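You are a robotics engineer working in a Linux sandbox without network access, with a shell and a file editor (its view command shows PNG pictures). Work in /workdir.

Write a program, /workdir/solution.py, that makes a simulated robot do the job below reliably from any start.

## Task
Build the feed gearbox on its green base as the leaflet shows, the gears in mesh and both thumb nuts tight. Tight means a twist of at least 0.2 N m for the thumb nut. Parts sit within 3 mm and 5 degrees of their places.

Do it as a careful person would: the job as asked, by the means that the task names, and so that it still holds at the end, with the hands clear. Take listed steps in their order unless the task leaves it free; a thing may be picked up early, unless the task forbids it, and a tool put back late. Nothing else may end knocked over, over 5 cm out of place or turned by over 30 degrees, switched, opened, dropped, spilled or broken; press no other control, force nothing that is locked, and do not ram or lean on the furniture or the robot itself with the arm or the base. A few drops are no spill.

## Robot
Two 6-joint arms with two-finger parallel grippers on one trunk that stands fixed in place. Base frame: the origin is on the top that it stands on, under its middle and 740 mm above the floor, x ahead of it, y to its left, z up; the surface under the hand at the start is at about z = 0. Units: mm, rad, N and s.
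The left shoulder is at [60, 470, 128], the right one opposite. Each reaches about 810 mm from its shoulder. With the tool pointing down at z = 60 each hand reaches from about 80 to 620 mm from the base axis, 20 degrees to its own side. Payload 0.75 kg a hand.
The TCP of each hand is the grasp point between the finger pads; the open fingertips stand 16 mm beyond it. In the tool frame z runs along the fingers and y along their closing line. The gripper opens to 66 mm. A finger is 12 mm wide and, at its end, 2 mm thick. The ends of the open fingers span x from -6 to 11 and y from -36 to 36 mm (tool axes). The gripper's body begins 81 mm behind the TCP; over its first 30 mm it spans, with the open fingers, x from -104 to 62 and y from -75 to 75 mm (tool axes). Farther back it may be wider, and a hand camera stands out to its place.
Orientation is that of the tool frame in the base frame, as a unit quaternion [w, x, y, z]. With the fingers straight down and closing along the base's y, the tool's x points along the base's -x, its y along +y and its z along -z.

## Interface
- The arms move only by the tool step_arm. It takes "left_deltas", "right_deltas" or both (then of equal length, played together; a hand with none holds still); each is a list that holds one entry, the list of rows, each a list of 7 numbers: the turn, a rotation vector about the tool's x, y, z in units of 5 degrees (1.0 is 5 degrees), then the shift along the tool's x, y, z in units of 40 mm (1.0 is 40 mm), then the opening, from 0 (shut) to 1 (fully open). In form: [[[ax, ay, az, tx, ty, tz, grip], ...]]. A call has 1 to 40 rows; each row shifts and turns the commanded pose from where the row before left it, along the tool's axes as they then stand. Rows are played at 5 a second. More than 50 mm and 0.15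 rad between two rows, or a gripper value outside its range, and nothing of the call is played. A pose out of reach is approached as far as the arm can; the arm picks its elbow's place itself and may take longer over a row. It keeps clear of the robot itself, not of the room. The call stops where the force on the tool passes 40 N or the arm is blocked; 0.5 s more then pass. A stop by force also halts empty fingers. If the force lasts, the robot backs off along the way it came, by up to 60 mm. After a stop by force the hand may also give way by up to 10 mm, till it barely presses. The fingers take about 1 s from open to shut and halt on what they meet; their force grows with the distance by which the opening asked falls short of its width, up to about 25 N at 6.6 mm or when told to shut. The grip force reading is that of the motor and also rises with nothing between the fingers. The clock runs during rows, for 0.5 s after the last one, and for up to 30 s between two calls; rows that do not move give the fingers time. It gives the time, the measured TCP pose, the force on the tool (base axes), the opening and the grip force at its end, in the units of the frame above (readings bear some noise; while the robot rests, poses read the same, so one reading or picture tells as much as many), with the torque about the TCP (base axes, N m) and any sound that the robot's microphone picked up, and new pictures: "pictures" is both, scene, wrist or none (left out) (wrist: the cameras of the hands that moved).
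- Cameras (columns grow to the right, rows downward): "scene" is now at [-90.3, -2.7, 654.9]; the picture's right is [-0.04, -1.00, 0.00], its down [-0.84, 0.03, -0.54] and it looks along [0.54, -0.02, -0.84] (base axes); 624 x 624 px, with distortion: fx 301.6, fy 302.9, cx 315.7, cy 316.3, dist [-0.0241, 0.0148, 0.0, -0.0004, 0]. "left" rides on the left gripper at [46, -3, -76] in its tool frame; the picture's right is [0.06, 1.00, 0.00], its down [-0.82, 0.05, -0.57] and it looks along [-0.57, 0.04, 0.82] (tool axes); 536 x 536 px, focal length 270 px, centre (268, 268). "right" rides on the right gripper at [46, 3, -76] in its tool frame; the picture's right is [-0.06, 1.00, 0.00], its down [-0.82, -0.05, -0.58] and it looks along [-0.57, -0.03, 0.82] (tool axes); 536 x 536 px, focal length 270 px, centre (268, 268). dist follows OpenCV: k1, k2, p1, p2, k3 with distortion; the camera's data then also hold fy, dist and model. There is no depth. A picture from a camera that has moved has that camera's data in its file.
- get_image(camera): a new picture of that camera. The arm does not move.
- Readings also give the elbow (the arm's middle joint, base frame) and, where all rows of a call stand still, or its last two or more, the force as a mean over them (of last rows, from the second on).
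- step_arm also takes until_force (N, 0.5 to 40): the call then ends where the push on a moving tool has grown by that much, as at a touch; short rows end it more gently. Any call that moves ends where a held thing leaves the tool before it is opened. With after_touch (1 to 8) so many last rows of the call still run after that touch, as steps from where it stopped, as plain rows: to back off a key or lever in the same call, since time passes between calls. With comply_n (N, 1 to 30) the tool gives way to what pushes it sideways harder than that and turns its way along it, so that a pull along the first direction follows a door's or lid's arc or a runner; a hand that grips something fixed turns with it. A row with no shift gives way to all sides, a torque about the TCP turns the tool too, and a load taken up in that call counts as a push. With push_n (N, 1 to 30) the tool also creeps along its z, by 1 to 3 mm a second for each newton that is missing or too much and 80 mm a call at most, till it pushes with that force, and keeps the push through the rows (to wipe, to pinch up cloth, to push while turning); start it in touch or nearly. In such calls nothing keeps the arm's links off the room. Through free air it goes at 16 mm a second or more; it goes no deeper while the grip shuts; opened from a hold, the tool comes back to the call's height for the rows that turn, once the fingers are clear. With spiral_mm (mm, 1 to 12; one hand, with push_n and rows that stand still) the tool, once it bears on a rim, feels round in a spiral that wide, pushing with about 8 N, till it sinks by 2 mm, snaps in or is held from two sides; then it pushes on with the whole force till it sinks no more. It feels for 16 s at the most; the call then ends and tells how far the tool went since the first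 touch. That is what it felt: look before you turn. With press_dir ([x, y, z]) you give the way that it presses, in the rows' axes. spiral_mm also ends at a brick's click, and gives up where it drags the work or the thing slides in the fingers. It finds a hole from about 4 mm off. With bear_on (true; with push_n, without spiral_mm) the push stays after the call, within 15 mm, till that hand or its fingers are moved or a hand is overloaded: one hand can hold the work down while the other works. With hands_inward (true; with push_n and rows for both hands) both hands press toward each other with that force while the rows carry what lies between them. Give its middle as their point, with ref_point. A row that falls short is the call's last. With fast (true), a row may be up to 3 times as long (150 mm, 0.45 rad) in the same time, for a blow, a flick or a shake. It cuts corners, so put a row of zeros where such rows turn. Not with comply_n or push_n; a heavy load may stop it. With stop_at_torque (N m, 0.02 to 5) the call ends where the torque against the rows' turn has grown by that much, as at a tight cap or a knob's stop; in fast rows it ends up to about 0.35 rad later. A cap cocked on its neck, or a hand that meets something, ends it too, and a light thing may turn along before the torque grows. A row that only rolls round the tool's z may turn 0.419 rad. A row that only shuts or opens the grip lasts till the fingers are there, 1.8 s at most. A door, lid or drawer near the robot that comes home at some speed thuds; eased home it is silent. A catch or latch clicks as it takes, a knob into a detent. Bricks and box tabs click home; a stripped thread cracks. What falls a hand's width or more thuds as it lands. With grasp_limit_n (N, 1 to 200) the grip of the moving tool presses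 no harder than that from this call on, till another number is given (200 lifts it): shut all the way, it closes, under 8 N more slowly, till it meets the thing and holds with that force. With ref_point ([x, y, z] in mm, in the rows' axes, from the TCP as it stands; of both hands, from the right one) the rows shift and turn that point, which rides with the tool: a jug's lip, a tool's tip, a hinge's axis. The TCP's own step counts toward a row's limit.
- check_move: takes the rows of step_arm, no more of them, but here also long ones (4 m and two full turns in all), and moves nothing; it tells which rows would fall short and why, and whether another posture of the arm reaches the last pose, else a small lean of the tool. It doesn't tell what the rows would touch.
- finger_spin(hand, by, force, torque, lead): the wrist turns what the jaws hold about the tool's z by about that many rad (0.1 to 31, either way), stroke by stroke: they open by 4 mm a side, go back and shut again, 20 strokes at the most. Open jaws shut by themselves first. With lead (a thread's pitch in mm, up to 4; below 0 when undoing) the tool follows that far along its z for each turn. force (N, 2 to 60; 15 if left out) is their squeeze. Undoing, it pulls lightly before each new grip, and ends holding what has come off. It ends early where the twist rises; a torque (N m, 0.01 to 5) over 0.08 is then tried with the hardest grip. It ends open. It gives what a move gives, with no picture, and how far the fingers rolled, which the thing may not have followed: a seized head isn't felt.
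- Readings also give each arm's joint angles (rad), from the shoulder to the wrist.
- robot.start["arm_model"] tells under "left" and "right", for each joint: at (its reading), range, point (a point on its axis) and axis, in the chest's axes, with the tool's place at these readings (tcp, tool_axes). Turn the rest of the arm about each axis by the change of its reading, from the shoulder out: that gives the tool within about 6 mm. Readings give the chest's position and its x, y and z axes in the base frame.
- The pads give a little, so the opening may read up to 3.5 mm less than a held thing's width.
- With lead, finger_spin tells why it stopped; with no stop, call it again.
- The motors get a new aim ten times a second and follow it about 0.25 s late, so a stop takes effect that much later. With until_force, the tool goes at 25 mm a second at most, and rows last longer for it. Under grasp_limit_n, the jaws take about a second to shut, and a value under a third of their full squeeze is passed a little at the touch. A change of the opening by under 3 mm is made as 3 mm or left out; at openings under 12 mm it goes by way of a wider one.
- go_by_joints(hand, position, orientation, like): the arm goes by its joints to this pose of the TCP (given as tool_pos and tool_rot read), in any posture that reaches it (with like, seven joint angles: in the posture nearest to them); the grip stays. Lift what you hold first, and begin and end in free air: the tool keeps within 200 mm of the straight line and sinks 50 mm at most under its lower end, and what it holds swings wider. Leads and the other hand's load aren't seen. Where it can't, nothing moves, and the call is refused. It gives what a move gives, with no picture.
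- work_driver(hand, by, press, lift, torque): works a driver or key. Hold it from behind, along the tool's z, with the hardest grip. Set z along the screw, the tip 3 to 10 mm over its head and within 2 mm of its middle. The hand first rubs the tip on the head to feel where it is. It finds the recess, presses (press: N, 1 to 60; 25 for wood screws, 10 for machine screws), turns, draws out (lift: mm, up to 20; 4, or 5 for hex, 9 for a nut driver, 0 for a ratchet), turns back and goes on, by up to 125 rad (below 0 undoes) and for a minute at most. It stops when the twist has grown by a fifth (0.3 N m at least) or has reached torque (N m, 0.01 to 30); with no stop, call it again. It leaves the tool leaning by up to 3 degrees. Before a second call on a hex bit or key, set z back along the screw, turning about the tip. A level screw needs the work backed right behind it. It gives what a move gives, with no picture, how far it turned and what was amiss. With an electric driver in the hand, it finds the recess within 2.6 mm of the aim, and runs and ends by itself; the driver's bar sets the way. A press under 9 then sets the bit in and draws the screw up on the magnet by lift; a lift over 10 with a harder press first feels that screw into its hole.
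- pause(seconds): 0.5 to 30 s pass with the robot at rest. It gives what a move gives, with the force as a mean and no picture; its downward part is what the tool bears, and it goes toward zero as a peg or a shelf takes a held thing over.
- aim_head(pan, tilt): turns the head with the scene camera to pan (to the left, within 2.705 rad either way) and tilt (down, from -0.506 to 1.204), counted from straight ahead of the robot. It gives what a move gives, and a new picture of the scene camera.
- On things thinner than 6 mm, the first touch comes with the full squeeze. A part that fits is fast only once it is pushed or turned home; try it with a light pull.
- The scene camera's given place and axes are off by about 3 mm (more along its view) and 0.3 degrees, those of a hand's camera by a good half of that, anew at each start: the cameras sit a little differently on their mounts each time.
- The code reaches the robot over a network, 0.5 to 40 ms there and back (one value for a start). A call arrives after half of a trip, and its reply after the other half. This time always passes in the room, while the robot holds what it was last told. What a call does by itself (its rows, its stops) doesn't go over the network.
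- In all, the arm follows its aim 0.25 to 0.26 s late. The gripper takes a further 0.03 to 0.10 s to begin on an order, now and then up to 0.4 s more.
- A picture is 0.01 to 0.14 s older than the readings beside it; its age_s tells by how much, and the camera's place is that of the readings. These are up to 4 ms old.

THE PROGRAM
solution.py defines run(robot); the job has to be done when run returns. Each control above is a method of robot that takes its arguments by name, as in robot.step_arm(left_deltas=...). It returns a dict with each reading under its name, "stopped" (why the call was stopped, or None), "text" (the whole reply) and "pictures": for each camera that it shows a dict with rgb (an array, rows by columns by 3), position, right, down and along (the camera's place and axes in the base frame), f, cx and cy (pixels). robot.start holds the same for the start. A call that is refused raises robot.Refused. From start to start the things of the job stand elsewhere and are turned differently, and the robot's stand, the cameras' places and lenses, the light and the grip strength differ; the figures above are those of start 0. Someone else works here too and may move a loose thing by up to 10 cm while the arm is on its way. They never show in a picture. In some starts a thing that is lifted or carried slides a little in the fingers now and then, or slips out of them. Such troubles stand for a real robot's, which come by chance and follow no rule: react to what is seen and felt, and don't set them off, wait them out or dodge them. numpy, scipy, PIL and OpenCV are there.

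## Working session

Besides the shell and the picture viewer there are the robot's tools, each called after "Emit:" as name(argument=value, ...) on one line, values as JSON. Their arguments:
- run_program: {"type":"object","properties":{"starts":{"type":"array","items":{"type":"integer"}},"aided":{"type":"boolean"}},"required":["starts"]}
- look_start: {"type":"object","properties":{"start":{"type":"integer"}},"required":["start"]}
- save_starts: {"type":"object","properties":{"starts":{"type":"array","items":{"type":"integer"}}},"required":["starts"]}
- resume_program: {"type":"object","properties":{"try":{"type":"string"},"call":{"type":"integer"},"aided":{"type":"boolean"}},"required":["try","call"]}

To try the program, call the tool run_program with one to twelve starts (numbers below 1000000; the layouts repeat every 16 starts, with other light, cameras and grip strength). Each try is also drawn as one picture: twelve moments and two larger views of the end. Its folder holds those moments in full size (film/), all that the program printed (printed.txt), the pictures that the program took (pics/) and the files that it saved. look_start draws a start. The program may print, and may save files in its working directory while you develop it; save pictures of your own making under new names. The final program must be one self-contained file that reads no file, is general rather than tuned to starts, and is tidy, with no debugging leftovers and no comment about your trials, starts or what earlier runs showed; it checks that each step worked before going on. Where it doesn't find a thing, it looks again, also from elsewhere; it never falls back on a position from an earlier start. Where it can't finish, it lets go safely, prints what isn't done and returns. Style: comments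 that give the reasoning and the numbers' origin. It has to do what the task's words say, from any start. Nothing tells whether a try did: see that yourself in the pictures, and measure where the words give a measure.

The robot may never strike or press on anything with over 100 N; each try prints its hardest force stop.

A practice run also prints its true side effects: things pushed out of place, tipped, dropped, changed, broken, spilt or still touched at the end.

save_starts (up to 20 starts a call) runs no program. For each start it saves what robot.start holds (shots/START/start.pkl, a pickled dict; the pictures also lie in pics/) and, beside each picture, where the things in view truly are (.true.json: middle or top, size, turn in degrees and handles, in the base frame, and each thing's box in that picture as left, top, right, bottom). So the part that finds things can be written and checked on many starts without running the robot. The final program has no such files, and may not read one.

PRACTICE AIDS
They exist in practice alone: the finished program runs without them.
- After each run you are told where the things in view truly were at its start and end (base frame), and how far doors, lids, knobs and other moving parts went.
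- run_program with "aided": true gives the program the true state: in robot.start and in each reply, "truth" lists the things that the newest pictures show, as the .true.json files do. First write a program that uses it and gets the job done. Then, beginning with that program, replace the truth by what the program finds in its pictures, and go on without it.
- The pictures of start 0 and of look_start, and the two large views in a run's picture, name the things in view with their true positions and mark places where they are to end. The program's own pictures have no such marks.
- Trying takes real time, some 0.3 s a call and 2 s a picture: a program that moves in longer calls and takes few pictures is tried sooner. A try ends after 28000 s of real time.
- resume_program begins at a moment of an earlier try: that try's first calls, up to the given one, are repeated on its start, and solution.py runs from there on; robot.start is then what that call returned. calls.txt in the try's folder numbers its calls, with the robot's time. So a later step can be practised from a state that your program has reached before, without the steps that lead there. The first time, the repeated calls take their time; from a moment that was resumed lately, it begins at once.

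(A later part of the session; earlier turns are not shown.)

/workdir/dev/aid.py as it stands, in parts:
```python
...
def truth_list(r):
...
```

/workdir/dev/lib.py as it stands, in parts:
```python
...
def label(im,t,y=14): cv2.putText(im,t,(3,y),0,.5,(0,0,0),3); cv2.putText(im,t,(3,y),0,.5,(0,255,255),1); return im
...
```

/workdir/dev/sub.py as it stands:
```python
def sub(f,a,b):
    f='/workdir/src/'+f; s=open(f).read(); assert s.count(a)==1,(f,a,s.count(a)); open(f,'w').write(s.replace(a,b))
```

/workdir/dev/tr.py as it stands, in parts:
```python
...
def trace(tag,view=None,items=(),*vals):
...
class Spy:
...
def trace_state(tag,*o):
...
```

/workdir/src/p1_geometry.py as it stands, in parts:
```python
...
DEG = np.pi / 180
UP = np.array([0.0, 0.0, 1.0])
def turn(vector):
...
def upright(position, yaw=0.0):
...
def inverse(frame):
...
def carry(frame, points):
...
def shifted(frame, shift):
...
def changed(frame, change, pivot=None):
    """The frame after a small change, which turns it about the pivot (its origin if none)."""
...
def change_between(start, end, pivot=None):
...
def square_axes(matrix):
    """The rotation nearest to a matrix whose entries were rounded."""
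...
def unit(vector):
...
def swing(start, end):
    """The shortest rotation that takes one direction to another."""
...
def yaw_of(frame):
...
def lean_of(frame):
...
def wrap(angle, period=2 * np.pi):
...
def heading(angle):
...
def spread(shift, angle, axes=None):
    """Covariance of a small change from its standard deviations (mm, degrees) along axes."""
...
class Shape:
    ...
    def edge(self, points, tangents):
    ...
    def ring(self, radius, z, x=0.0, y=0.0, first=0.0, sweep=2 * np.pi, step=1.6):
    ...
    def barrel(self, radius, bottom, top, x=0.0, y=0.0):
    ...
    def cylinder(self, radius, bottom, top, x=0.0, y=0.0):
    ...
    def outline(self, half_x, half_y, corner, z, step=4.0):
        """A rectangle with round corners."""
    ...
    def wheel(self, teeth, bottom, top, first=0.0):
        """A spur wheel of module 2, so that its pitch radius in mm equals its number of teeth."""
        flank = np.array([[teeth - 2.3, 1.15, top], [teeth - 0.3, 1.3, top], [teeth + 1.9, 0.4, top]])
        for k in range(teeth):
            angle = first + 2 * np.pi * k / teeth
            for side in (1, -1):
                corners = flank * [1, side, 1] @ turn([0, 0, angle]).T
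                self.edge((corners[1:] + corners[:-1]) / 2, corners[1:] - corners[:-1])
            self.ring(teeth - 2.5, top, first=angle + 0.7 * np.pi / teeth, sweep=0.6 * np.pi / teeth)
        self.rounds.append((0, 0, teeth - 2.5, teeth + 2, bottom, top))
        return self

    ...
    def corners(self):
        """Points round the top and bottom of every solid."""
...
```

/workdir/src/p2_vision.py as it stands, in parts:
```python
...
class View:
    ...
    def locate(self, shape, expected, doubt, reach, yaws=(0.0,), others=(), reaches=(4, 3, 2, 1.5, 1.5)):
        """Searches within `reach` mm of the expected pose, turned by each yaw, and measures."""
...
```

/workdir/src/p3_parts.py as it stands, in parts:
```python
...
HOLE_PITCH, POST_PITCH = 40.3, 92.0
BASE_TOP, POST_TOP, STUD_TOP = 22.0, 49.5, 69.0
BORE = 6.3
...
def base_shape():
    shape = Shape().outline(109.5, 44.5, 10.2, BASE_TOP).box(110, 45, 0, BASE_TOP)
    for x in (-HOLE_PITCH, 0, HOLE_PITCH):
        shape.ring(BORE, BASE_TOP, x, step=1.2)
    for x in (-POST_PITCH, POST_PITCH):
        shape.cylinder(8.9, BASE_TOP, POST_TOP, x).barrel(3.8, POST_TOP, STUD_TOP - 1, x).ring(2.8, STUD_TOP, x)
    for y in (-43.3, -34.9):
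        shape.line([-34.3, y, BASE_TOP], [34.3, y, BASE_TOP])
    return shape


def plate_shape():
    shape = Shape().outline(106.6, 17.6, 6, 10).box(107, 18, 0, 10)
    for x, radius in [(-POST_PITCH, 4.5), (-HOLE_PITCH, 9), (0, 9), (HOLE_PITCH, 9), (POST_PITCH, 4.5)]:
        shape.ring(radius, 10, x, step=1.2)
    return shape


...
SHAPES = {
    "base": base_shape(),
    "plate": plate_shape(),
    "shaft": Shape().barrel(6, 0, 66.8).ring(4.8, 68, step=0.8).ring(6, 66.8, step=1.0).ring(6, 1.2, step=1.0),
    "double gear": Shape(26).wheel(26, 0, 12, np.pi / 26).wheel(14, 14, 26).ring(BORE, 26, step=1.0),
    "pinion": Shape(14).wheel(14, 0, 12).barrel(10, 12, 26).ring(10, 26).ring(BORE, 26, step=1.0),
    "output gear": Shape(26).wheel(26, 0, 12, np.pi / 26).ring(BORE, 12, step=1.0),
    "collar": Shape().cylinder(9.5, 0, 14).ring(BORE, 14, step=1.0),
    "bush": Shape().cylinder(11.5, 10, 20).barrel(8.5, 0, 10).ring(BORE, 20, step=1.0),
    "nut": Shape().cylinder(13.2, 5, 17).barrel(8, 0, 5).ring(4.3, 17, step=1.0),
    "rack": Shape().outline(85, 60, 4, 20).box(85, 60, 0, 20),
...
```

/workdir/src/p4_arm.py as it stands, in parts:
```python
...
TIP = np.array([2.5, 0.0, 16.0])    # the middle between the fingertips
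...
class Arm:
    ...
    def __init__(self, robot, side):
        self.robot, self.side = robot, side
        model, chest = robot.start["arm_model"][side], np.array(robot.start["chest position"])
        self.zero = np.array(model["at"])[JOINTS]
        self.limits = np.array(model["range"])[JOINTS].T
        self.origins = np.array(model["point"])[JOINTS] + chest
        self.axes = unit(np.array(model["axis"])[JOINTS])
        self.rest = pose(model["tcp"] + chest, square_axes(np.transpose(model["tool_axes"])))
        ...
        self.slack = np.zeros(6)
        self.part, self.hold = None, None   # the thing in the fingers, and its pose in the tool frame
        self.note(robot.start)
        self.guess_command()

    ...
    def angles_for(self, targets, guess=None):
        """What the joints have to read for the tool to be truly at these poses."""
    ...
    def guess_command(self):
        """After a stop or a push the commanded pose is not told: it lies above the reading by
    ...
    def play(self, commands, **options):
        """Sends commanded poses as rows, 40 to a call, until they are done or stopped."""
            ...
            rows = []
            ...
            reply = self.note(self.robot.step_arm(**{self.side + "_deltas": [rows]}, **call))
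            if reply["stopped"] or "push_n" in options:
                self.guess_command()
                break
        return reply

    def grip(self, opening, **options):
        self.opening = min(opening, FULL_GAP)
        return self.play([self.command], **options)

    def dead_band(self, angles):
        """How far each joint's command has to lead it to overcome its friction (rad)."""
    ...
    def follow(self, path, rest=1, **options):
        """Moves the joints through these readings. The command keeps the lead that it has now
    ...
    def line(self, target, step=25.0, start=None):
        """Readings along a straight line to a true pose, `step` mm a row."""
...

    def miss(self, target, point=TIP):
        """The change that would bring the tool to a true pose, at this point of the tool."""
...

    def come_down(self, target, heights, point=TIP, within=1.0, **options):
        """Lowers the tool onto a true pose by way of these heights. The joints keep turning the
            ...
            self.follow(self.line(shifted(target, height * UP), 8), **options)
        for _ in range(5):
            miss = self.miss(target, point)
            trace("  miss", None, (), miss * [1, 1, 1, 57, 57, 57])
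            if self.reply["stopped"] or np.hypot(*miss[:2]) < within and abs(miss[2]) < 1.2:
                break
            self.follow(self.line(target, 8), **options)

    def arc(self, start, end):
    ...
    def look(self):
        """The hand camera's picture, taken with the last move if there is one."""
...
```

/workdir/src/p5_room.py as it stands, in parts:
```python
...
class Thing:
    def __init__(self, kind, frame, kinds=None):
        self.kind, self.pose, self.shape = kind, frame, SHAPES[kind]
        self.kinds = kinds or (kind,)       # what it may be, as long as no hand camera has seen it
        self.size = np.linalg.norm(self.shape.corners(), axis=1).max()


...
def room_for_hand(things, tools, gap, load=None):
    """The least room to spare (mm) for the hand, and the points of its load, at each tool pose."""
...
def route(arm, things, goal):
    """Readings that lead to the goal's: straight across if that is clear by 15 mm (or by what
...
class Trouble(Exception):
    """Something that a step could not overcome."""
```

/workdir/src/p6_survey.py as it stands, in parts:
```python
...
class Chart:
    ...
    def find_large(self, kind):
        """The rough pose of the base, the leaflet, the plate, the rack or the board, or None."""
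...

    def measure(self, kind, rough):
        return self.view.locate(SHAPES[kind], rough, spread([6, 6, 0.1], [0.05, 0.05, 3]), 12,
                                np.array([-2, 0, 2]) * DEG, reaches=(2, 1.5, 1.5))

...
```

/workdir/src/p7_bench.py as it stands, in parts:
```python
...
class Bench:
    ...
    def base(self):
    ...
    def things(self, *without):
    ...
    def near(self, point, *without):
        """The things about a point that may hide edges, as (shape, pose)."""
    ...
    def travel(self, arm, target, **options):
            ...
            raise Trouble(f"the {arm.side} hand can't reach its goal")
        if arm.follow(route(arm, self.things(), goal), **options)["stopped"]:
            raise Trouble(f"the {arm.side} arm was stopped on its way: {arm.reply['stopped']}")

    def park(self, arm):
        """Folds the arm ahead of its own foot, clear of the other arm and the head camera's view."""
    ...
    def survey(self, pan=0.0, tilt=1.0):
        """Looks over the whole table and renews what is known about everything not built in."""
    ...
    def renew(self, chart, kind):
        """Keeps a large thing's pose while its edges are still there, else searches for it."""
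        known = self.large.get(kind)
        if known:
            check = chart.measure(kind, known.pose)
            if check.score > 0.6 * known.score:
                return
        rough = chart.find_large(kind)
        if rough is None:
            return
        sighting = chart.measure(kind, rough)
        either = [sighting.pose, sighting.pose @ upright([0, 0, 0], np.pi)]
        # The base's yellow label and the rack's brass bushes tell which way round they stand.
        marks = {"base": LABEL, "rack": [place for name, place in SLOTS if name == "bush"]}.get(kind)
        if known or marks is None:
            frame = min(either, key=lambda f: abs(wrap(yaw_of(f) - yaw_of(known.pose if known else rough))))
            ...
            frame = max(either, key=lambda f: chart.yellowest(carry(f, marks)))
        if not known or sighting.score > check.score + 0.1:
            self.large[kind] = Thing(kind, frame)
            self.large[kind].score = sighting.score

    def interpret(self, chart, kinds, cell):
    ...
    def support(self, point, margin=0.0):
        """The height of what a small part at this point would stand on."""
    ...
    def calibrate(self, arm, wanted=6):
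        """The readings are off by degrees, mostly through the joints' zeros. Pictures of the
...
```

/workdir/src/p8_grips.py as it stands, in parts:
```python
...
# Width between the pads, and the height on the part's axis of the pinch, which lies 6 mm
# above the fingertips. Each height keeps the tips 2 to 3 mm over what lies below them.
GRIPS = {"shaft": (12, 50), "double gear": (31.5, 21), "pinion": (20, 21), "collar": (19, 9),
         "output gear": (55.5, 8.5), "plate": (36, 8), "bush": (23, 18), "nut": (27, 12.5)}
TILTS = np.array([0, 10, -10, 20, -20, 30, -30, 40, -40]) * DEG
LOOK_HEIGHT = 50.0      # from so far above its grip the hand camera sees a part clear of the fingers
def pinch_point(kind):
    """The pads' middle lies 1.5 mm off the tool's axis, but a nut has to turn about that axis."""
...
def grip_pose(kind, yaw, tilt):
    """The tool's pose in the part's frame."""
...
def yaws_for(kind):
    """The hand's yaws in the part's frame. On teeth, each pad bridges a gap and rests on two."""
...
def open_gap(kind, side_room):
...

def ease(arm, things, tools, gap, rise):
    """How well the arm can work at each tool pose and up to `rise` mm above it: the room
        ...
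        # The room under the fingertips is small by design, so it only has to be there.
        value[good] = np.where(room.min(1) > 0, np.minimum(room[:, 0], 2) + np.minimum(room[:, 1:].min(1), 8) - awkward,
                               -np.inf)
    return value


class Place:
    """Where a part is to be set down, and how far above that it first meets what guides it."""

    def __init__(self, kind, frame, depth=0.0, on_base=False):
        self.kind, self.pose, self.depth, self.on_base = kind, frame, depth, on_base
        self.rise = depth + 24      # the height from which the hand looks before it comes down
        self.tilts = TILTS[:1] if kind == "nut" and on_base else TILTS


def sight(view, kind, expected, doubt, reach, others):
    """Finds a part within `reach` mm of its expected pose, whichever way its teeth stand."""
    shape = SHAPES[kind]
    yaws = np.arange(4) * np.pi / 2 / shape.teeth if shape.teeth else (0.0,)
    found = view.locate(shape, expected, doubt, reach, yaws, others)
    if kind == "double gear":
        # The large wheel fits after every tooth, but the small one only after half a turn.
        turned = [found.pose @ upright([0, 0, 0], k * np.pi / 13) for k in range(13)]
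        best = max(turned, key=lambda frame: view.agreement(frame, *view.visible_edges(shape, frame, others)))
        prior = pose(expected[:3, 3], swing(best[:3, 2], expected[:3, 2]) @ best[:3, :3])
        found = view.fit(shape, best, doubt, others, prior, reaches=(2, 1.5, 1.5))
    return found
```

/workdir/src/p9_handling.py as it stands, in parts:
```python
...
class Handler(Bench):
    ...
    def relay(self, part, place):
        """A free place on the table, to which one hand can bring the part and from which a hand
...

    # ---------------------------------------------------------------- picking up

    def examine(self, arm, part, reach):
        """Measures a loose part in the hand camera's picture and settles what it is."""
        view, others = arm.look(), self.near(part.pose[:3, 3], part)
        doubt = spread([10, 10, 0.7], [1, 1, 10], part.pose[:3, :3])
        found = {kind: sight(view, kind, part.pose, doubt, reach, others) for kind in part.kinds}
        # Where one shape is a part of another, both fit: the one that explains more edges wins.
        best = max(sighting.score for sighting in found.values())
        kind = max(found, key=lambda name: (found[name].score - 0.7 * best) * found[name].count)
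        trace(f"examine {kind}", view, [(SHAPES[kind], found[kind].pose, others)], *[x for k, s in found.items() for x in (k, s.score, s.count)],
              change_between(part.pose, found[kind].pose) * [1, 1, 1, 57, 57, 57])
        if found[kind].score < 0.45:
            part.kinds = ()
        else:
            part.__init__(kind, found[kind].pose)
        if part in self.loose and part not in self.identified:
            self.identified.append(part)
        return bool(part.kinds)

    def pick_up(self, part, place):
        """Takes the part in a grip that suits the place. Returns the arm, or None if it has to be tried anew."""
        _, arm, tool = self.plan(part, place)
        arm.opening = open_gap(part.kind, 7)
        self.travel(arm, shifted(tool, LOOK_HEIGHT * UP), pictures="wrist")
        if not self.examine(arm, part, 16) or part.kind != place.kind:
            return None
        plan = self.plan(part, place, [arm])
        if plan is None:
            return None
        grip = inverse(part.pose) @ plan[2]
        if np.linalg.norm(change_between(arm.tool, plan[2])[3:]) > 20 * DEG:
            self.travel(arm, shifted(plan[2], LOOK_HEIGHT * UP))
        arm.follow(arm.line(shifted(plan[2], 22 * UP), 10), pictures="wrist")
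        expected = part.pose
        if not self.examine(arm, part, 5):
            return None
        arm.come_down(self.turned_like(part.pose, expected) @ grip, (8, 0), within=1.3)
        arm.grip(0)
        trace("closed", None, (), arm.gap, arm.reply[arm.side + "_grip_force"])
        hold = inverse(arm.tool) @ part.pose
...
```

```bash
cd /workdir; python3 - <<'E'
exec(open('/workdir/dev/sub.py').read())
sub('p1_geometry.py','[[teeth - 2.3, 1.15, top], [teeth - 0.3, 1.3, top], [teeth + 1.9, 0.4, top]]','[[teeth - 2.3, 1.35, top], [teeth - 0.3, 1.5, top], [teeth + 1.9, 0.5, top]]')
sub('p1_geometry.py','self.ring(teeth - 2.5, top, first','self.ring(teeth - 2.6, top, first')
sub('p3_parts.py','22.0, 49.5, 69.0','22.0, 49.4, 69.0')
sub('p3_parts.py','outline(109.5, 44.5, 10.2, BASE_TOP)','outline(109.7, 44.75, 10.3, BASE_TOP)')
sub('p3_parts.py','for y in (-43.3, -34.9):','for y in (-43.2, -35.1):')
sub('p3_parts.py','outline(106.6, 17.6, 6, 10)','outline(107, 17.7, 6.6, 10)')
sub('p3_parts.py','[(-POST_PITCH, 4.5), (-HOLE_PITCH, 9), (0, 9), (HOLE_PITCH, 9), (POST_PITCH, 4.5)]','[(-POST_PITCH, 4.3), (-HOLE_PITCH, 9), (0, 9), (HOLE_PITCH, 9), (POST_PITCH, 4.3)]')
sub('p3_parts.py','.ring(6, 1.2, step=1.0)','.ring(6, 1.8, step=1.0)')
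sub('p3_parts.py','cylinder(9.5, 0, 14)','cylinder(9.6, 0, 14)')
sub('p3_parts.py','cylinder(11.5, 10, 20)','cylinder(11.55, 10, 20)')
sub('p3_parts.py','cylinder(13.2, 5, 17).barrel(8, 0, 5).ring(4.3, 17, step=1.0)','cylinder(13.35, 5.5, 17).barrel(8, 0, 5.5).ring(4.25, 17, step=1.0)')
# stops and losses raise Trouble
sub('p4_arm.py','''            if reply["stopped"] or "push_n" in options:
                self.guess_command()
                break
        return reply
''','''            if reply["stopped"] or "push_n" in options:
                self.guess_command()
            if self.part and self.gap < GRIPS[self.part.kind][0] - 6:
                raise Trouble(f"the {self.part.kind} slipped out of the fingers")
            if reply["stopped"]:
                if options.keys() & {"until_force", "stop_at_torque", "push_n"}:
                    break
                raise Trouble(f"the {self.side} arm was {reply['stopped']}")
        return reply
''')
sub('p4_arm.py','''        for _ in range(5):
            miss = self.miss(target, point)
            trace("  miss", None, (), miss * [1, 1, 1, 57, 57, 57])
            if self.reply["stopped"] or np.hypot(*miss[:2]) < within and abs(miss[2]) < 1.2:
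                break
            self.follow(self.line(target, 8), **options)
''','''        for _ in range(4):
            miss = self.miss(target, point)
            if np.hypot(*miss[:2]) < within and abs(miss[2]) < 1.5 * within:
                break
            # Each move lands with a fresh scatter of its own, so a full correction would overshoot.
            self.follow(self.line(changed(self.tool, 0.75 * miss, carry(self.tool, point)), 8), **options)
''')
sub('p4_arm.py','''    def miss(self, target, point=TIP):''','''    def lift(self, height, **options):
        """Straight up, or where the arm would have to stretch for that, drawing in as it rises."""
        inward = unit((self.shoulder - self.tool[:3, 3]) * [1, 1, 0])
        for share in (0, 0.3, 0.7):
            target = shifted(self.tool, height * (UP + share * inward))
            if self.angles_for(target, self.angles)[1]:
                return self.follow(self.line(target, 8), **options)

    def miss(self, target, point=TIP):''')
sub('p7_bench.py','''        if arm.follow(route(arm, self.things(), goal), **options)["stopped"]:
            raise Trouble(f"the {arm.side} arm was stopped on its way: {arm.reply['stopped']}")
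''','''        arm.follow(route(arm, self.things(), goal), **options)
''')
sub('p7_bench.py','''        known = self.large.get(kind)
        if known:
            check = chart.measure(kind, known.pose)
            if check.score > 0.6 * known.score:
                return
        rough = chart.find_large(kind)
        if rough is None:
            return
        sighting = chart.measure(kind, rough)
''','''        known = self.large.get(kind)
        hiding = [(thing.shape, thing.pose) for thing in self.fitted]
        if known:
            check = chart.measure(kind, known.pose, hiding)
            if check.score > 0.6 * known.score:
                if np.linalg.norm((check.pose - known.pose)[:2, 3]) > 6:
                    self.move(known, check.pose)
                return
        rough = chart.find_large(kind)
        if rough is None:
            return
        sighting = chart.measure(kind, rough)
''')
sub('p7_bench.py','''        if not known or sighting.score > check.score + 0.1:
            self.large[kind] = Thing(kind, frame)
            self.large[kind].score = sighting.score
''','''        if not known:
            self.large[kind] = Thing(kind, frame)
            self.large[kind].score = sighting.score
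        elif sighting.score > check.score + 0.1:
            self.move(known, frame)

    def move(self, thing, frame):
        """Notes a thing's new pose. The base is not fixed to the table; what is built on it goes along."""
        change = frame @ inverse(thing.pose)
        for moved in [thing] + self.fitted * (thing.kind == "base"):
            moved.pose = change @ moved.pose
            moved.pose[:3, :3] = square_axes(moved.pose[:3, :3])
''')
sub('p6_survey.py','''    def measure(self, kind, rough):
        return self.view.locate(SHAPES[kind], rough, spread([6, 6, 0.1], [0.05, 0.05, 3]), 12,
                                np.array([-2, 0, 2]) * DEG, reaches=(2, 1.5, 1.5))''','''    def measure(self, kind, rough, others=()):
        return self.view.locate(SHAPES[kind], rough, spread([6, 6, 0.1], [0.05, 0.05, 3]), 12,
                                np.array([-2, 0, 2]) * DEG, others, (2, 1.5, 1.5))''')
sub('p8_grips.py','''GRIPS = {"shaft": (12, 50), "double gear": (31.5, 21), "pinion": (20, 21), "collar": (19, 9),
         "output gear": (55.5, 8.5), "plate": (36, 8), "bush": (23, 18), "nut": (27, 12.5)}''','''GRIPS = {"shaft": (12, 50), "double gear": (31.5, 21.5), "pinion": (20, 22), "collar": (19, 9.5),
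         "output gear": (55.5, 9), "plate": (36, 8.5), "bush": (23, 19), "nut": (27, 12.5)}''')
sub('p8_grips.py','Each height keeps the tips 2 to 3 mm','Each height keeps the tips about 3 mm')
sub('p8_grips.py','''        value[good] = np.where(room.min(1) > 0, np.minimum(room[:, 0], 2) + np.minimum(room[:, 1:].min(1), 8) - awkward,
                               -np.inf)''','''        merit = 4 * np.minimum(room[:, 0], 1.5) + np.minimum(room[:, 1:].min(1), 8) - awkward
        value[good] = np.where(room.min(1) > least, merit, -np.inf)''')
sub('p8_grips.py','def ease(arm, things, tools, gap, rise):','def ease(arm, things, tools, gap, rise, least=0.0):')
s=open('/workdir/src/p8_grips.py').read()
i=s.index('class Place:');j=s.index('def sight(')
s=s[:i]+'''class Place:
    """Where a part is to be set down, on the table or in the frame of the base, and how far
    above that it first meets the rim or the tip that guides it."""

    def __init__(self, kind, frame, base=None, depth=0.0):
        self.kind, self.frame, self.base, self.depth = kind, frame, base, depth
        self.rise = depth + 24      # the height from which the hand looks before it comes down
        self.tilts = TILTS[:1] if kind == "nut" and base else TILTS

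    @property
    def pose(self):
        return self.base.pose @ self.frame if self.base else self.frame


def turned_like(frame, other):
    """The frame, turned about its own axis to the other's yaw."""
    return pose(frame[:3, 3], swing(other[:3, 2], frame[:3, 2]) @ other[:3, :3])


'''+s[j:]
s=s.replace('''        prior = pose(expected[:3, 3], swing(best[:3, 2], expected[:3, 2]) @ best[:3, :3])
        found = view.fit(shape, best, doubt, others, prior, reaches=(2, 1.5, 1.5))''','''        found = view.fit(shape, best, doubt, others, turned_like(expected, best), best[:3, 3], (2, 1.5, 1.5))''')
open('/workdir/src/p8_grips.py','w').write(s)

s=open('/workdir/src/p9_handling.py').read()
s=s[:s.index('    # ---------------------------------------------------------------- picking up')]+'''    # ---------------------------------------------------------------- picking up

    def examine(self, arm, part, reach):
        """Measures a loose part in the hand camera's picture and settles what it is and how it lies."""
        view, others = arm.look(), self.near(part.pose[:3, 3], part)
        found = {kind: self.find_resting(view, kind, part.pose, reach, others) for kind in part.kinds}
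        # Where one shape is a part of another, both fit: the one that explains more edges wins.
        best = max(sighting.score for sighting in found.values())
        kind = max(found, key=lambda name: (found[name].score - 0.7 * best) * found[name].count)
        trace(f"examine {kind}", view, [(SHAPES[kind], found[kind].pose, others)], *[x for k, s in found.items() for x in (k, s.score, s.count)], found[kind].pose[:3, 3], lean_of(found[kind].pose) / DEG, truly(kind, found[kind].pose))
        if found[kind].score < 0.45:
            part.kinds = ()
            self.clear_slot(part)
        else:
            part.become(kind, found[kind].pose)
        if part in self.loose and part not in self.identified:
            self.identified.append(part)
        return bool(part.kinds)

    def find_resting(self, view, kind, rough, reach, others):
        """A part near a rough pose: standing level, or else leaning on an edge."""
        place = rough[:3, 3]
        level = place[2] if kind in ("shaft", "plate") else self.support(place)
        found = sight(view, kind, upright([*place[:2], level], yaw_of(rough)), spread([10, 10, 0.8], [1, 1, 10]), reach, others)
        radius = SHAPES[kind].corners()[:, 0].max()
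        if kind in ("shaft", "plate"):
            return found
        around = [self.support(place + (radius + 6) * heading(angle)) for angle in np.arange(12) * np.pi / 6]
        if np.ptp(around) == 0:
            return found
        # The rim rests on the lower level, and the underside on the edge of the higher one.
        uphill = unit(sum((height - min(around)) * heading(k * np.pi / 6) for k, height in enumerate(around)))
        tries = [sight(view, kind, upright([*place[:2], height], yaw_of(rough)), spread([10, 10, 0.8], [1, 1, 10]), reach, others)
                 for height in set(around) - {level}]
        for lean in np.array([12, 20, 30]) * DEG:
            start = pose([*place[:2], min(around) + radius * np.sin(lean)], turn(lean * np.cross(uphill, UP)) @ turn([0, 0, yaw_of(rough)]))
            tries.append(sight(view, kind, start, spread([10, 10, 2], [4, 4, 10]), reach, others))
        other = max(tries, key=lambda sighting: sighting.score)
        return other if other.score > found.score + 0.04 else found

    def pick_up(self, part, place):
        """Takes the part in a grip that suits the place. Returns the arm, or None if the hand
        camera shows that the survey was wrong about the part."""
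        _, arm, tool = self.plan(part, place)
        arm.opening = open_gap(part.kind, 7)
        self.travel(arm, shifted(tool, LOOK_HEIGHT * UP), pictures="wrist")
        plan = self.examine(arm, part, 16) and part.kind == place.kind and self.plan(part, place, [arm])
        if not plan:
            return None
        planned, grip = part.pose, inverse(part.pose) @ plan[2]
        if np.linalg.norm(change_between(arm.tool, plan[2])[3:]) > 20 * DEG:
            self.travel(arm, shifted(plan[2], LOOK_HEIGHT * UP))
        arm.follow(arm.line(shifted(plan[2], 24 * UP), 10), pictures="wrist")
        if not self.examine(arm, part, 5) or np.linalg.norm((part.pose - planned)[:3, 3]) > 6:
            arm.lift(LOOK_HEIGHT - 24)
            return None
        arm.come_down((part.pose if part.kind == "plate" else turned_like(part.pose, planned)) @ grip, (8, 0), within=1.1)
        arm.grip(0)
        trace("closed", None, (), arm.gap)
        # The pads give a little, so the opening reads up to 3.5 mm less than the width.
        if not -4 < arm.gap - GRIPS[part.kind][0] < 2:
            raise Trouble(f"the fingers closed to {arm.gap} mm, which is not the {part.kind}'s width")
        self.forget(part)
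        arm.part, arm.hold = part, inverse(arm.tool) @ part.pose
        arm.hold[1, 3] -= carry(arm.hold, GRIPS[part.kind][1] * UP)[1]    # closing has centred it
        arm.first_hold = arm.hold
        arm.lift(LOOK_HEIGHT, pictures="wrist")
        self.check_hold(arm, arm.look())
        return arm

    def clear_slot(self, part):
        rack = self.large.get("rack")
        self.slots = [slot for slot in self.slots
                      if not rack or np.linalg.norm(carry(rack.pose, slot[1]) - part.pose[:3, 3]) > 20]

    def forget(self, part):
        self.clear_slot(part)
        self.large = {kind: thing for kind, thing in self.large.items() if thing is not part}
        self.loose = [thing for thing in self.loose if thing is not part]
        self.identified = [thing for thing in self.identified if thing is not part]

    def check_hold(self, arm, view):
        """Measures where the part sits in the fingers. As a rule it is where it was taken; but
        it can slide along the pads and swivel between them, so that is tried as well."""
        shape, axes = arm.part.shape, arm.tool[:3, :3]
        pinch = carry(arm.tool, pinch_point(arm.part.kind))
        others = self.near(pinch)
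        steady = view.fit(shape, arm.tool @ arm.hold, spread([1, 0.4, 0.8], [0.6, 0.8, 2], axes), others,
                          arm.tool @ arm.first_hold, pinch, (5, 3, 2, 1.5, 1.5))
        starts = [changed(arm.tool @ arm.hold, np.r_[axes @ [x, 0, z], axes[:, 1] * swivel * DEG], pinch)
                  for x, z, swivel in itertools.product((-4, 0, 4), (0, 5), (-14, 0, 14))]
        slid = max((view.fit(shape, start, spread([3, 0.4, 3], [1.5, 8, 4], axes), others, None, pinch, (8, 5, 3, 2, 1.5, 1.5))
                    for start in starts), key=lambda sighting: sighting.score)
        found = slid if slid.score > steady.score + 0.1 else steady
        trace(f"hold {arm.part.kind}", view, [(shape, found.pose, others)], steady.score, slid.score, "SLID" * (found is slid), change_between(arm.first_hold, inverse(arm.tool) @ found.pose, pinch_point(arm.part.kind)) * [1, 1, 1, 57, 57, 57], arm.gap, truly(arm.part.kind, found.pose))
        if found.score < 0.35:
            raise Trouble(f"the {arm.part.kind} can't be made out in the fingers")
        arm.hold = inverse(arm.tool) @ found.pose
        if found is slid:
            arm.first_hold = arm.hold

    # ---------------------------------------------------------------- setting down

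    def bring(self, arm, place, yaws):
        """Carries the part over its place, turned by the most convenient of these yaws, which it returns."""
        goals = np.array([place.pose @ upright([0, 0, 0], yaw) for yaw in yaws])
        merit = ease(arm, self.things(), goals @ inverse(arm.hold), open_gap(place.kind, 4), place.rise, -2.5)
        if np.isinf(merit).all():
            raise Trouble(f"the hand can't set the {place.kind} down in this grip")
        self.travel(arm, shifted(goals[merit.argmax()], place.rise * UP) @ inverse(arm.hold), pictures="wrist")
        return yaws[merit.argmax()]

    def let_go(self, arm, rise):
        part, arm.part = arm.part, None
        part.pose = arm.tool @ arm.hold
        arm.grip(open_gap(part.kind, 4))
        arm.lift(rise, pictures="wrist")
        return part

    def set_aside(self, arm, place):
        """Stands the part on the table. The soft arm presses with about 2 N for the last 5 mm."""
        goal = place.pose @ upright([0, 0, 0], self.bring(arm, place, yaws_for(place.kind)))
        self.check_hold(arm, arm.look())
        arm.follow(arm.line(shifted(goal, 6 * UP) @ inverse(arm.hold), 8))
        arm.follow(arm.line(shifted(goal, -5 * UP) @ inverse(arm.hold), 2), rest=2)
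        part = self.let_go(arm, LOOK_HEIGHT)
        self.loose.append(part)
        self.identified.append(part)
'''
open('/workdir/src/p9_handling.py','w').write(s)
sub('p5_room.py','''        self.kind, self.pose, self.shape = kind, frame, SHAPES[kind]
        self.kinds = kinds or (kind,)       # what it may be, as long as no hand camera has seen it
        self.size''','''        self.become(kind, frame, kinds)

    def become(self, kind, frame, kinds=None):
        self.kind, self.pose, self.shape = kind, frame, SHAPES[kind]
        self.kinds = kinds or (kind,)       # what it may be, as long as no hand camera has seen it
        self.size''')
sub('p4_arm.py','''        self.part, self.hold = None, None   # the thing in the fingers, and its pose in the tool frame
''','''        # The thing in the fingers, and its pose in the tool frame: as last seen, and as it was taken.
        self.part = self.hold = self.first_hold = None
''')
E
cat >> dev/tr.py <<'E'
def truly(kind,F):
    if not TRUTH[0]: return ''
    c=carry(F,[0,0,SHAPES[kind].corners()[:,2].max()/2]);L=[t for t in truth_list({'truth':TRUTH[0]}) if KINDS[t['name']]==kind]
    if not L: return 'T none'
    t=min(L,key=lambda t:np.linalg.norm(t['centre']-c));return f"T{(t['centre']-c).round().astype(int).tolist()} tilt {t['tilt']}"
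E
cat > src/pa_build.py <<'E'


# ======================================================================================
# Building: the leaflet's steps.
# ======================================================================================

SHAFT_TOP, PLATE_TOP = 74.0, POST_TOP + 10
# Each part in the leaflet's order, with its place along the base (x runs to the right of one
# who reads the label), the height of its underside, and that of the rim or tip that it meets first.
STEPS = ([("shaft", x, SHAFT_TOP - 68, BASE_TOP) for x in (0, -HOLE_PITCH, HOLE_PITCH)]
         + [("double gear", 0, BASE_TOP, SHAFT_TOP), ("pinion", -HOLE_PITCH, BASE_TOP, SHAFT_TOP),
            ("collar", HOLE_PITCH, BASE_TOP, SHAFT_TOP), ("output gear", HOLE_PITCH, BASE_TOP + 14, SHAFT_TOP),
            ("plate", 0, POST_TOP, SHAFT_TOP)]
         + [("bush", x, POST_TOP, SHAFT_TOP) for x in (0, -HOLE_PITCH, HOLE_PITCH)]
         + [("nut", x, PLATE_TOP, STUD_TOP) for x in (-POST_PITCH, POST_PITCH)])
MESHING = ("pinion", "output gear")
THREAD = 1.25 / (2 * np.pi)     # mm a radian, M8
# The wrist's own friction reads up to 0.1 N m, so this reading leaves a margin over the
# 0.2 N m that are asked. The pads begin to slip on the nut at about 0.5.
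TIGHT = 0.37


class Builder(Handler):
    def fetch(self, place):
        """Brings a hand to hold a part for this place, and returns its arm."""
        for _ in range(10):
            self.survey()
            parts = [thing for thing in self.things(*self.fitted) if place.kind in thing.kinds]
            trace("survey", None, (), [(t.kind, t.pose[:2, 3].astype(int).tolist()) for t in parts])
            if not parts:
                raise Trouble(f"the {place.kind} was not found")
            part = min(parts, key=lambda thing: (thing.kinds.index(place.kind), len(thing.kinds),
                                                 np.linalg.norm(thing.pose[:3, 3] - place.pose[:3, 3])))
            part.become(place.kind, part.pose, part.kinds)
            goal = place if self.plan(part, place) else self.relay(part, place)
            arm = self.pick_up(part, goal)
            if arm and goal is place:
                return arm
            if arm:
                self.set_aside(arm, goal)
        raise Trouble(f"the {place.kind} could not be picked up")

    # ---------------------------------------------------------------- measuring at the base

    def register(self, arm):
        """Measures the held part, the base and what stands on it in one picture, so that what is
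        left of the arm's errors drops out between them."""
        view, tip, held = arm.look(), carry(arm.tool, TIP), []
        if arm.part:
            self.check_hold(arm, view)
            held = [(arm.part.shape, arm.tool @ arm.hold)]
        others = held + self.near(tip, self.base)
        level = upright(self.base.pose[:3, 3] * [1, 1, 0], yaw_of(self.base.pose))
        found = view.fit(self.base.shape, self.base.pose, spread([2, 2, 1.2], [0.3, 0.3, 0.6]), others, level, tip,
                         (6, 4, 3, 2, 1.5, 1.5))
        if found.score < 0.6:
            pushed = view.locate(self.base.shape, level, spread([10, 10, 1.2], [0.3, 0.3, 3]), 25, np.arange(-9, 10, 3) * DEG, others)
            found = pushed if pushed.score > found.score + 0.1 else found
        change = change_between(self.base.pose, found.pose, tip) * [1, 1, 1, 57, 57, 57]   # trace
        if found.score < 0.45:
            trace("register", view, [(self.base.shape, found.pose, others)], "FAILED", found.score, found.count, change)
            raise Trouble("the base is not where it was")
        self.move(self.base, found.pose)
        for part in self.fitted:
            if part.kind in ("shaft", "double gear", "plate"):
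                seen = self.measure_fitted(view, part, held)
                if seen.score > 0.55 and seen.count > 40:
                    part.pose = seen.pose
        trace("register", view, [(t.shape, t.pose, held + self.near(t.pose[:3, 3], t)) for t in [self.base] + self.fitted], found.score, found.count, change)
        return view

    def measure_fitted(self, view, part, held=(), height=0.0):
        """A part at its place or so far above it. A shaft can lean by 2 degrees in its hole."""
        others = list(held) + self.near(part.pose[:3, 3], part)
        expected = shifted(turned_like(part.place.pose, part.pose), height * UP)
        if part.kind == "shaft":
            return view.fit(part.shape, expected, spread([0.2, 0.2, 1], [1.2, 1.2, 0.01]), others, None,
                            carry(expected, 8 * UP), (6, 4, 3, 2, 1.5))
        if part.shape.teeth:
            return sight(view, part.kind, expected, spread([0.7, 0.7, 1], [0.7, 0.7, 10]), 1, others)
        return view.fit(part.shape, expected, spread([0.7, 0.7, 1], 0.5), others, reaches=(5, 3, 2, 1.5, 1.5))

    def mesh_yaws(self, place):
        """The yaws at which the part's teeth fall into the gaps of the double gear's."""
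        teeth = SHAPES[place.kind].teeth
        double = next(part for part in self.fitted if part.kind == "double gear")
        yaw = yaw_of(inverse(self.base.pose) @ double.pose)
        # Count in pitches from the line between the shafts to a tooth, on both wheels in the
        # same sense: in mesh the two counts add up to one half.
        if place.kind == "pinion":
            other, towards = (yaw + np.pi / 26 - np.pi) * 26 / (2 * np.pi), 0
        else:
            other, towards = yaw * 14 / (2 * np.pi), np.pi - np.pi / 26
        return towards + (0.5 - other + np.arange(teeth)) * 2 * np.pi / teeth

    def tool_for(self, arm, place, yaw, height):
        """The tool pose that has the held part so far above its place. On a shaft it follows the shaft's lean."""
        goal = place.pose @ upright(height * UP, yaw)
        for shaft in self.fitted:
            if shaft.kind == "shaft" and place.kind != "plate" and shaft.place.frame[0, 3] == place.frame[0, 3] and height > 14:
                goal[:2, 3] = carry(shaft.pose, min(goal[2, 3] - shaft.pose[2, 3], 68) * UP)[:2]
        return goal @ inverse(arm.hold)

    def height(self, arm, place):
        return (inverse(place.pose) @ arm.tool @ arm.hold)[2, 3]

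    # ---------------------------------------------------------------- fitting

    def approach(self, arm, place, yaws):
        """Brings the part to 3 mm over its entry, looking twice on the way. Returns its yaw."""
        yaw = self.bring(arm, place, yaws)
        self.register(arm)
        arm.come_down(self.tool_for(arm, place, yaw, place.depth + 11), (0,), arm.hold[:3, 3], 3, pictures="wrist")
        self.register(arm)
        arm.come_down(self.tool_for(arm, place, yaw, place.depth + 3), (3, 0), arm.hold[:3, 3], 0.8)
        trace_pose("above", self, arm, place)
        return yaw

    def press(self, arm, place, yaw, height, **options):
        """Lowers the part slowly. The arm yields 2 mm to the newton, so a rim stops it gently."""
        arm.follow(arm.line(self.tool_for(arm, place, yaw, height), 2.5), rest=2, **options)
        trace_pose(f"press {height:.0f}", self, arm, place)

    def feel_round(self, arm, place):
        arm.play([arm.command] * 4, push_n=6, spiral_mm=3, press_dir=(-UP @ arm.tool[:3, :3]).tolist())
        trace_pose("SPIRAL " + arm.reply["text"][-300:], self, arm, place)

    def insert(self, arm, place):
        yaw = self.approach(arm, place, self.mesh_yaws(place) if place.kind in MESHING else yaws_for(place.kind))
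        self.press(arm, place, yaw, place.depth - 8)
        if self.height(arm, place) > place.depth - 3.5:
            self.feel_round(arm, place)
            if self.height(arm, place) > place.depth - 3.5:
                raise Trouble(f"the {place.kind} did not enter")
        if place.kind in MESHING:
            yaw = min(self.mesh_yaws(place), key=lambda other: abs(wrap(other - yaw)))
            self.press(arm, place, yaw, 17)
        for attempt in range(3):
            self.press(arm, place, yaw, -4, pictures="wrist")
            self.register(arm)
            trace_pose("seen", self, arm, place)
            if self.height(arm, place) < 2.2:
                return
            if place.kind in MESHING and attempt == 0:
                # Tooth stands on tooth: rock the wheel by a pitch, under the light push.
                goal = self.tool_for(arm, place, yaw, -2) @ arm.hold
                rocks = 0.8 * 2 * np.pi / arm.part.shape.teeth * np.sin(np.arange(1, 33) * np.pi / 8)
                arm.follow(arm.angles_for([goal @ upright([0, 0, 0], rock) @ inverse(arm.hold) for rock in rocks], arm.angles)[0])
                trace_pose("ROCKED", self, arm, place)
            elif attempt < 2:
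                self.feel_round(arm, place)
        raise Trouble(f"the {place.kind} did not go home")

    def release(self, arm, place):
        """Lets go, and checks from above that the part has stayed at its place."""
        part = self.let_go(arm, 20 if place.kind == "shaft" else 45)
        part.place = place
        self.fitted.append(part)
        seen = self.measure_fitted(self.register(arm), part)
        off = inverse(place.pose) @ seen.pose
        trace("released", None, (), seen.score, seen.count, off[:3, 3], lean_of(off) / DEG, truly(part.kind, seen.pose))
        part.pose = seen.pose

    # ---------------------------------------------------------------- the nuts

    def stroke_range(self, arm, place):
        """Tool poses at the nut, 0.1 rad apart in the sense that tightens, through the longest
        stretch in which the wrist can roll and the hand has room."""
        middle = place.pose @ grip_pose("nut", 0, 0)
        roll = arm.angles_for(middle)[0][5]
        tools = np.array([middle @ upright([0, 0, 0], roll - angle) for angle in np.arange(2.4, -2.41, -0.1)])
        free = room_for_hand(self.things(), tools, open_gap("nut", 5)) > 2
        stretches, count = ndimage.label(free)
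        if count == 0:
            raise Trouble("the hand has no room to turn the nut")
        return tools[stretches == np.bincount(stretches)[1:].argmax() + 1]

    def turn_nut(self, arm, angle, step, **options):
        count = max(round(angle / step), 1)
        tools = [shifted(arm.tool @ upright([0, 0, 0], angle * share), -THREAD * angle * share * UP)
                 for share in np.arange(1, count + 1) / count]
        arm.follow(arm.angles_for(tools, arm.angles + np.outer(np.arange(1, count + 1) / count, [0, 0, 0, 0, 0, -angle]))[0], **options)
        return arm.reply[arm.side + "_wrist_torque"][2]

    def tighten(self, arm):
        """Adds twist in small steps, once a stroke has met the seat. True when it is there."""
        twists = [0.0]
        for step in range(12):
            twists.append(self.turn_nut(arm, 0.04, 0.04, rest=2))
            trace("twist", None, (), twists[-1], arm.tool[:3, 3], arm.gap)
            if np.mean(twists[-2:]) > TIGHT:
                return True
            if step == 3 and max(twists[-2:]) < 0.17:
                break
        return False

    def screw_on(self, arm, place):
        tools = self.stroke_range(arm, place)
        # The last 0.5 rad of the range are kept for tightening; a call has room for 3.9 rad.
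        stroke = min(0.1 * (len(tools) - 6), 3.9)
        yaw = self.approach(arm, place, [yaw_of(inverse(place.pose) @ tools[0] @ arm.hold)])
        self.press(arm, place, yaw, place.depth - 7)
        nut, arm.part = arm.part, None
        nut.place, nut.pose, height = place, arm.tool @ arm.hold, place.depth - 2
        trace_state("nut", self, arm, place, nut)
        for _ in range(int(60 / stroke) + 4):
            # Slowly, as a stop takes 0.25 s to act, and 0.3 rad past the seat the pads would slip.
            twist = self.turn_nut(arm, stroke, 0.1, stop_at_torque=0.18)
            trace("stroke", None, (), stroke, twist, arm.tool[:3, 3], arm.gap, arm.reply["stopped"])
            tight = (arm.reply["stopped"] or twist > 0.2) and self.tighten(arm)
            arm.grip(open_gap("nut", 5))
            start = pose(arm.tool[:3, 3], tools[0][:3, :3])
            back = arm.angles_for(start)[0]
            arm.follow(arm.angles + np.linspace(0, 1, int(stroke / 0.14) + 6)[1:, None] * (back - arm.angles), pictures="wrist")
            seen = self.measure_fitted(self.register(arm), nut, height=max(height - THREAD * stroke, 0))
            height = (inverse(place.pose) @ seen.pose)[2, 3]
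            trace("nut seen", None, (), seen.score, (inverse(place.pose) @ seen.pose)[:3, 3], tight, truly("nut", seen.pose))
            if seen.score < 0.4:
                raise Trouble("the nut has come off its stud")
            nut.pose = seen.pose
            if tight:
                arm.lift(45)
                return self.fitted.append(nut)
            start[:3, 3] = carry(nut.pose, GRIPS["nut"][1] * UP) - start[:3, :3] @ pinch_point("nut")
            arm.come_down(start, (), pinch_point("nut"), 0.8)
            arm.grip(0)
        raise Trouble("the nut did not become tight")

    # ---------------------------------------------------------------- the whole job

    def recover(self):
        """After trouble, hands that hold nothing open, and all rise clear of the work."""
        for arm in self.arms:
            if arm.part and arm.gap < GRIPS[arm.part.kind][0] - 6:
                arm.part = None
            if not arm.part and arm.opening == 0:
                arm.grip(arm.gap + 10)
            if arm.tool[2, 3] < 120:
                arm.lift(min(135 - arm.tool[2, 3], 80))

    def fit_part(self, place):
        for _ in range(3):
            try:
                arm = next((arm for arm in self.arms if arm.part), None)
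                if arm:
                    self.survey()
                arm = arm or self.fetch(place)
                if place.kind == "nut":
                    return self.screw_on(arm, place)
                self.insert(arm, place)
                return self.release(arm, place)
            except Trouble as trouble:
                trace("TROUBLE", None, (), trouble)
                self.recover()
                trace_state("trouble", self, place)
        raise Trouble(f"the {place.kind} could not be fitted")

    def build(self, first=0):
        if not first:
            self.survey()
            for arm in self.arms:
                self.calibrate(arm)
        for step, (kind, x, z, entry) in list(enumerate(STEPS))[first:]:
            trace_state(f"step{step}", self)
            self.fit_part(Place(kind, pose([x, 0, z]), self.base, entry - z))
        for arm in self.arms:
            self.park(arm)
        trace("DONE")
E
cat >> dev/tr.py <<'E'
def trace_pose(tag,b,arm,place):
    F=inverse(place.pose)@arm.tool@arm.hold
    trace(tag,None,(),F[:3,3],lean_of(F)/DEG,np.array(arm.reply[arm.side+'_wrist_force']))
E
cat > solution.py <<'E'
for f in('lib','aid','tr'): exec(open(f'/workdir/dev/{f}.py').read())
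def run(robot):
    robot=Spy(robot);b=Builder(robot)
    try: b.build()
    except Exception:
        import traceback;trace('EXC',None,(),traceback.format_exc()[-700:])
E
cat > dev/sumry.sh <<'E'
#!/bin/bash
# one summary per try
for d in /workdir/runs/$1*; do echo "== $(basename $d) $(grep -c DONE $d/trace.txt) $(tail -1 $d/calls.txt | cut -d' ' -f1-2)"; grep -a "TROUBLE\|SLID\|SPIRAL\|ROCKED\|FAILED\|Error\|Trouble:" $d/trace.txt | sed 's/  */ /g' | cut -c1-${2:-150} | head -${3:-8}; done
E
chmod +x dev/sumry.sh; sed -i 's/Place(kind,b.base.pose@pose(\[x,0,z\]),entry-z,True)/Place(kind,pose([x,0,z]),b.base,entry-z)/' /tmp/r7.py; python3 /tmp/r7.py 5
```

```text
5 sha:l0/26 sha:l0/26 sha:l0/26 dou:r10/27 pin:l0/27 collar FAIL out:r0/28 pla:r0/27 bus:l0/28 bus:l0/28 bus:l0/28 nut>r[125, 25]:l0/27 nut:r0/28 34
```

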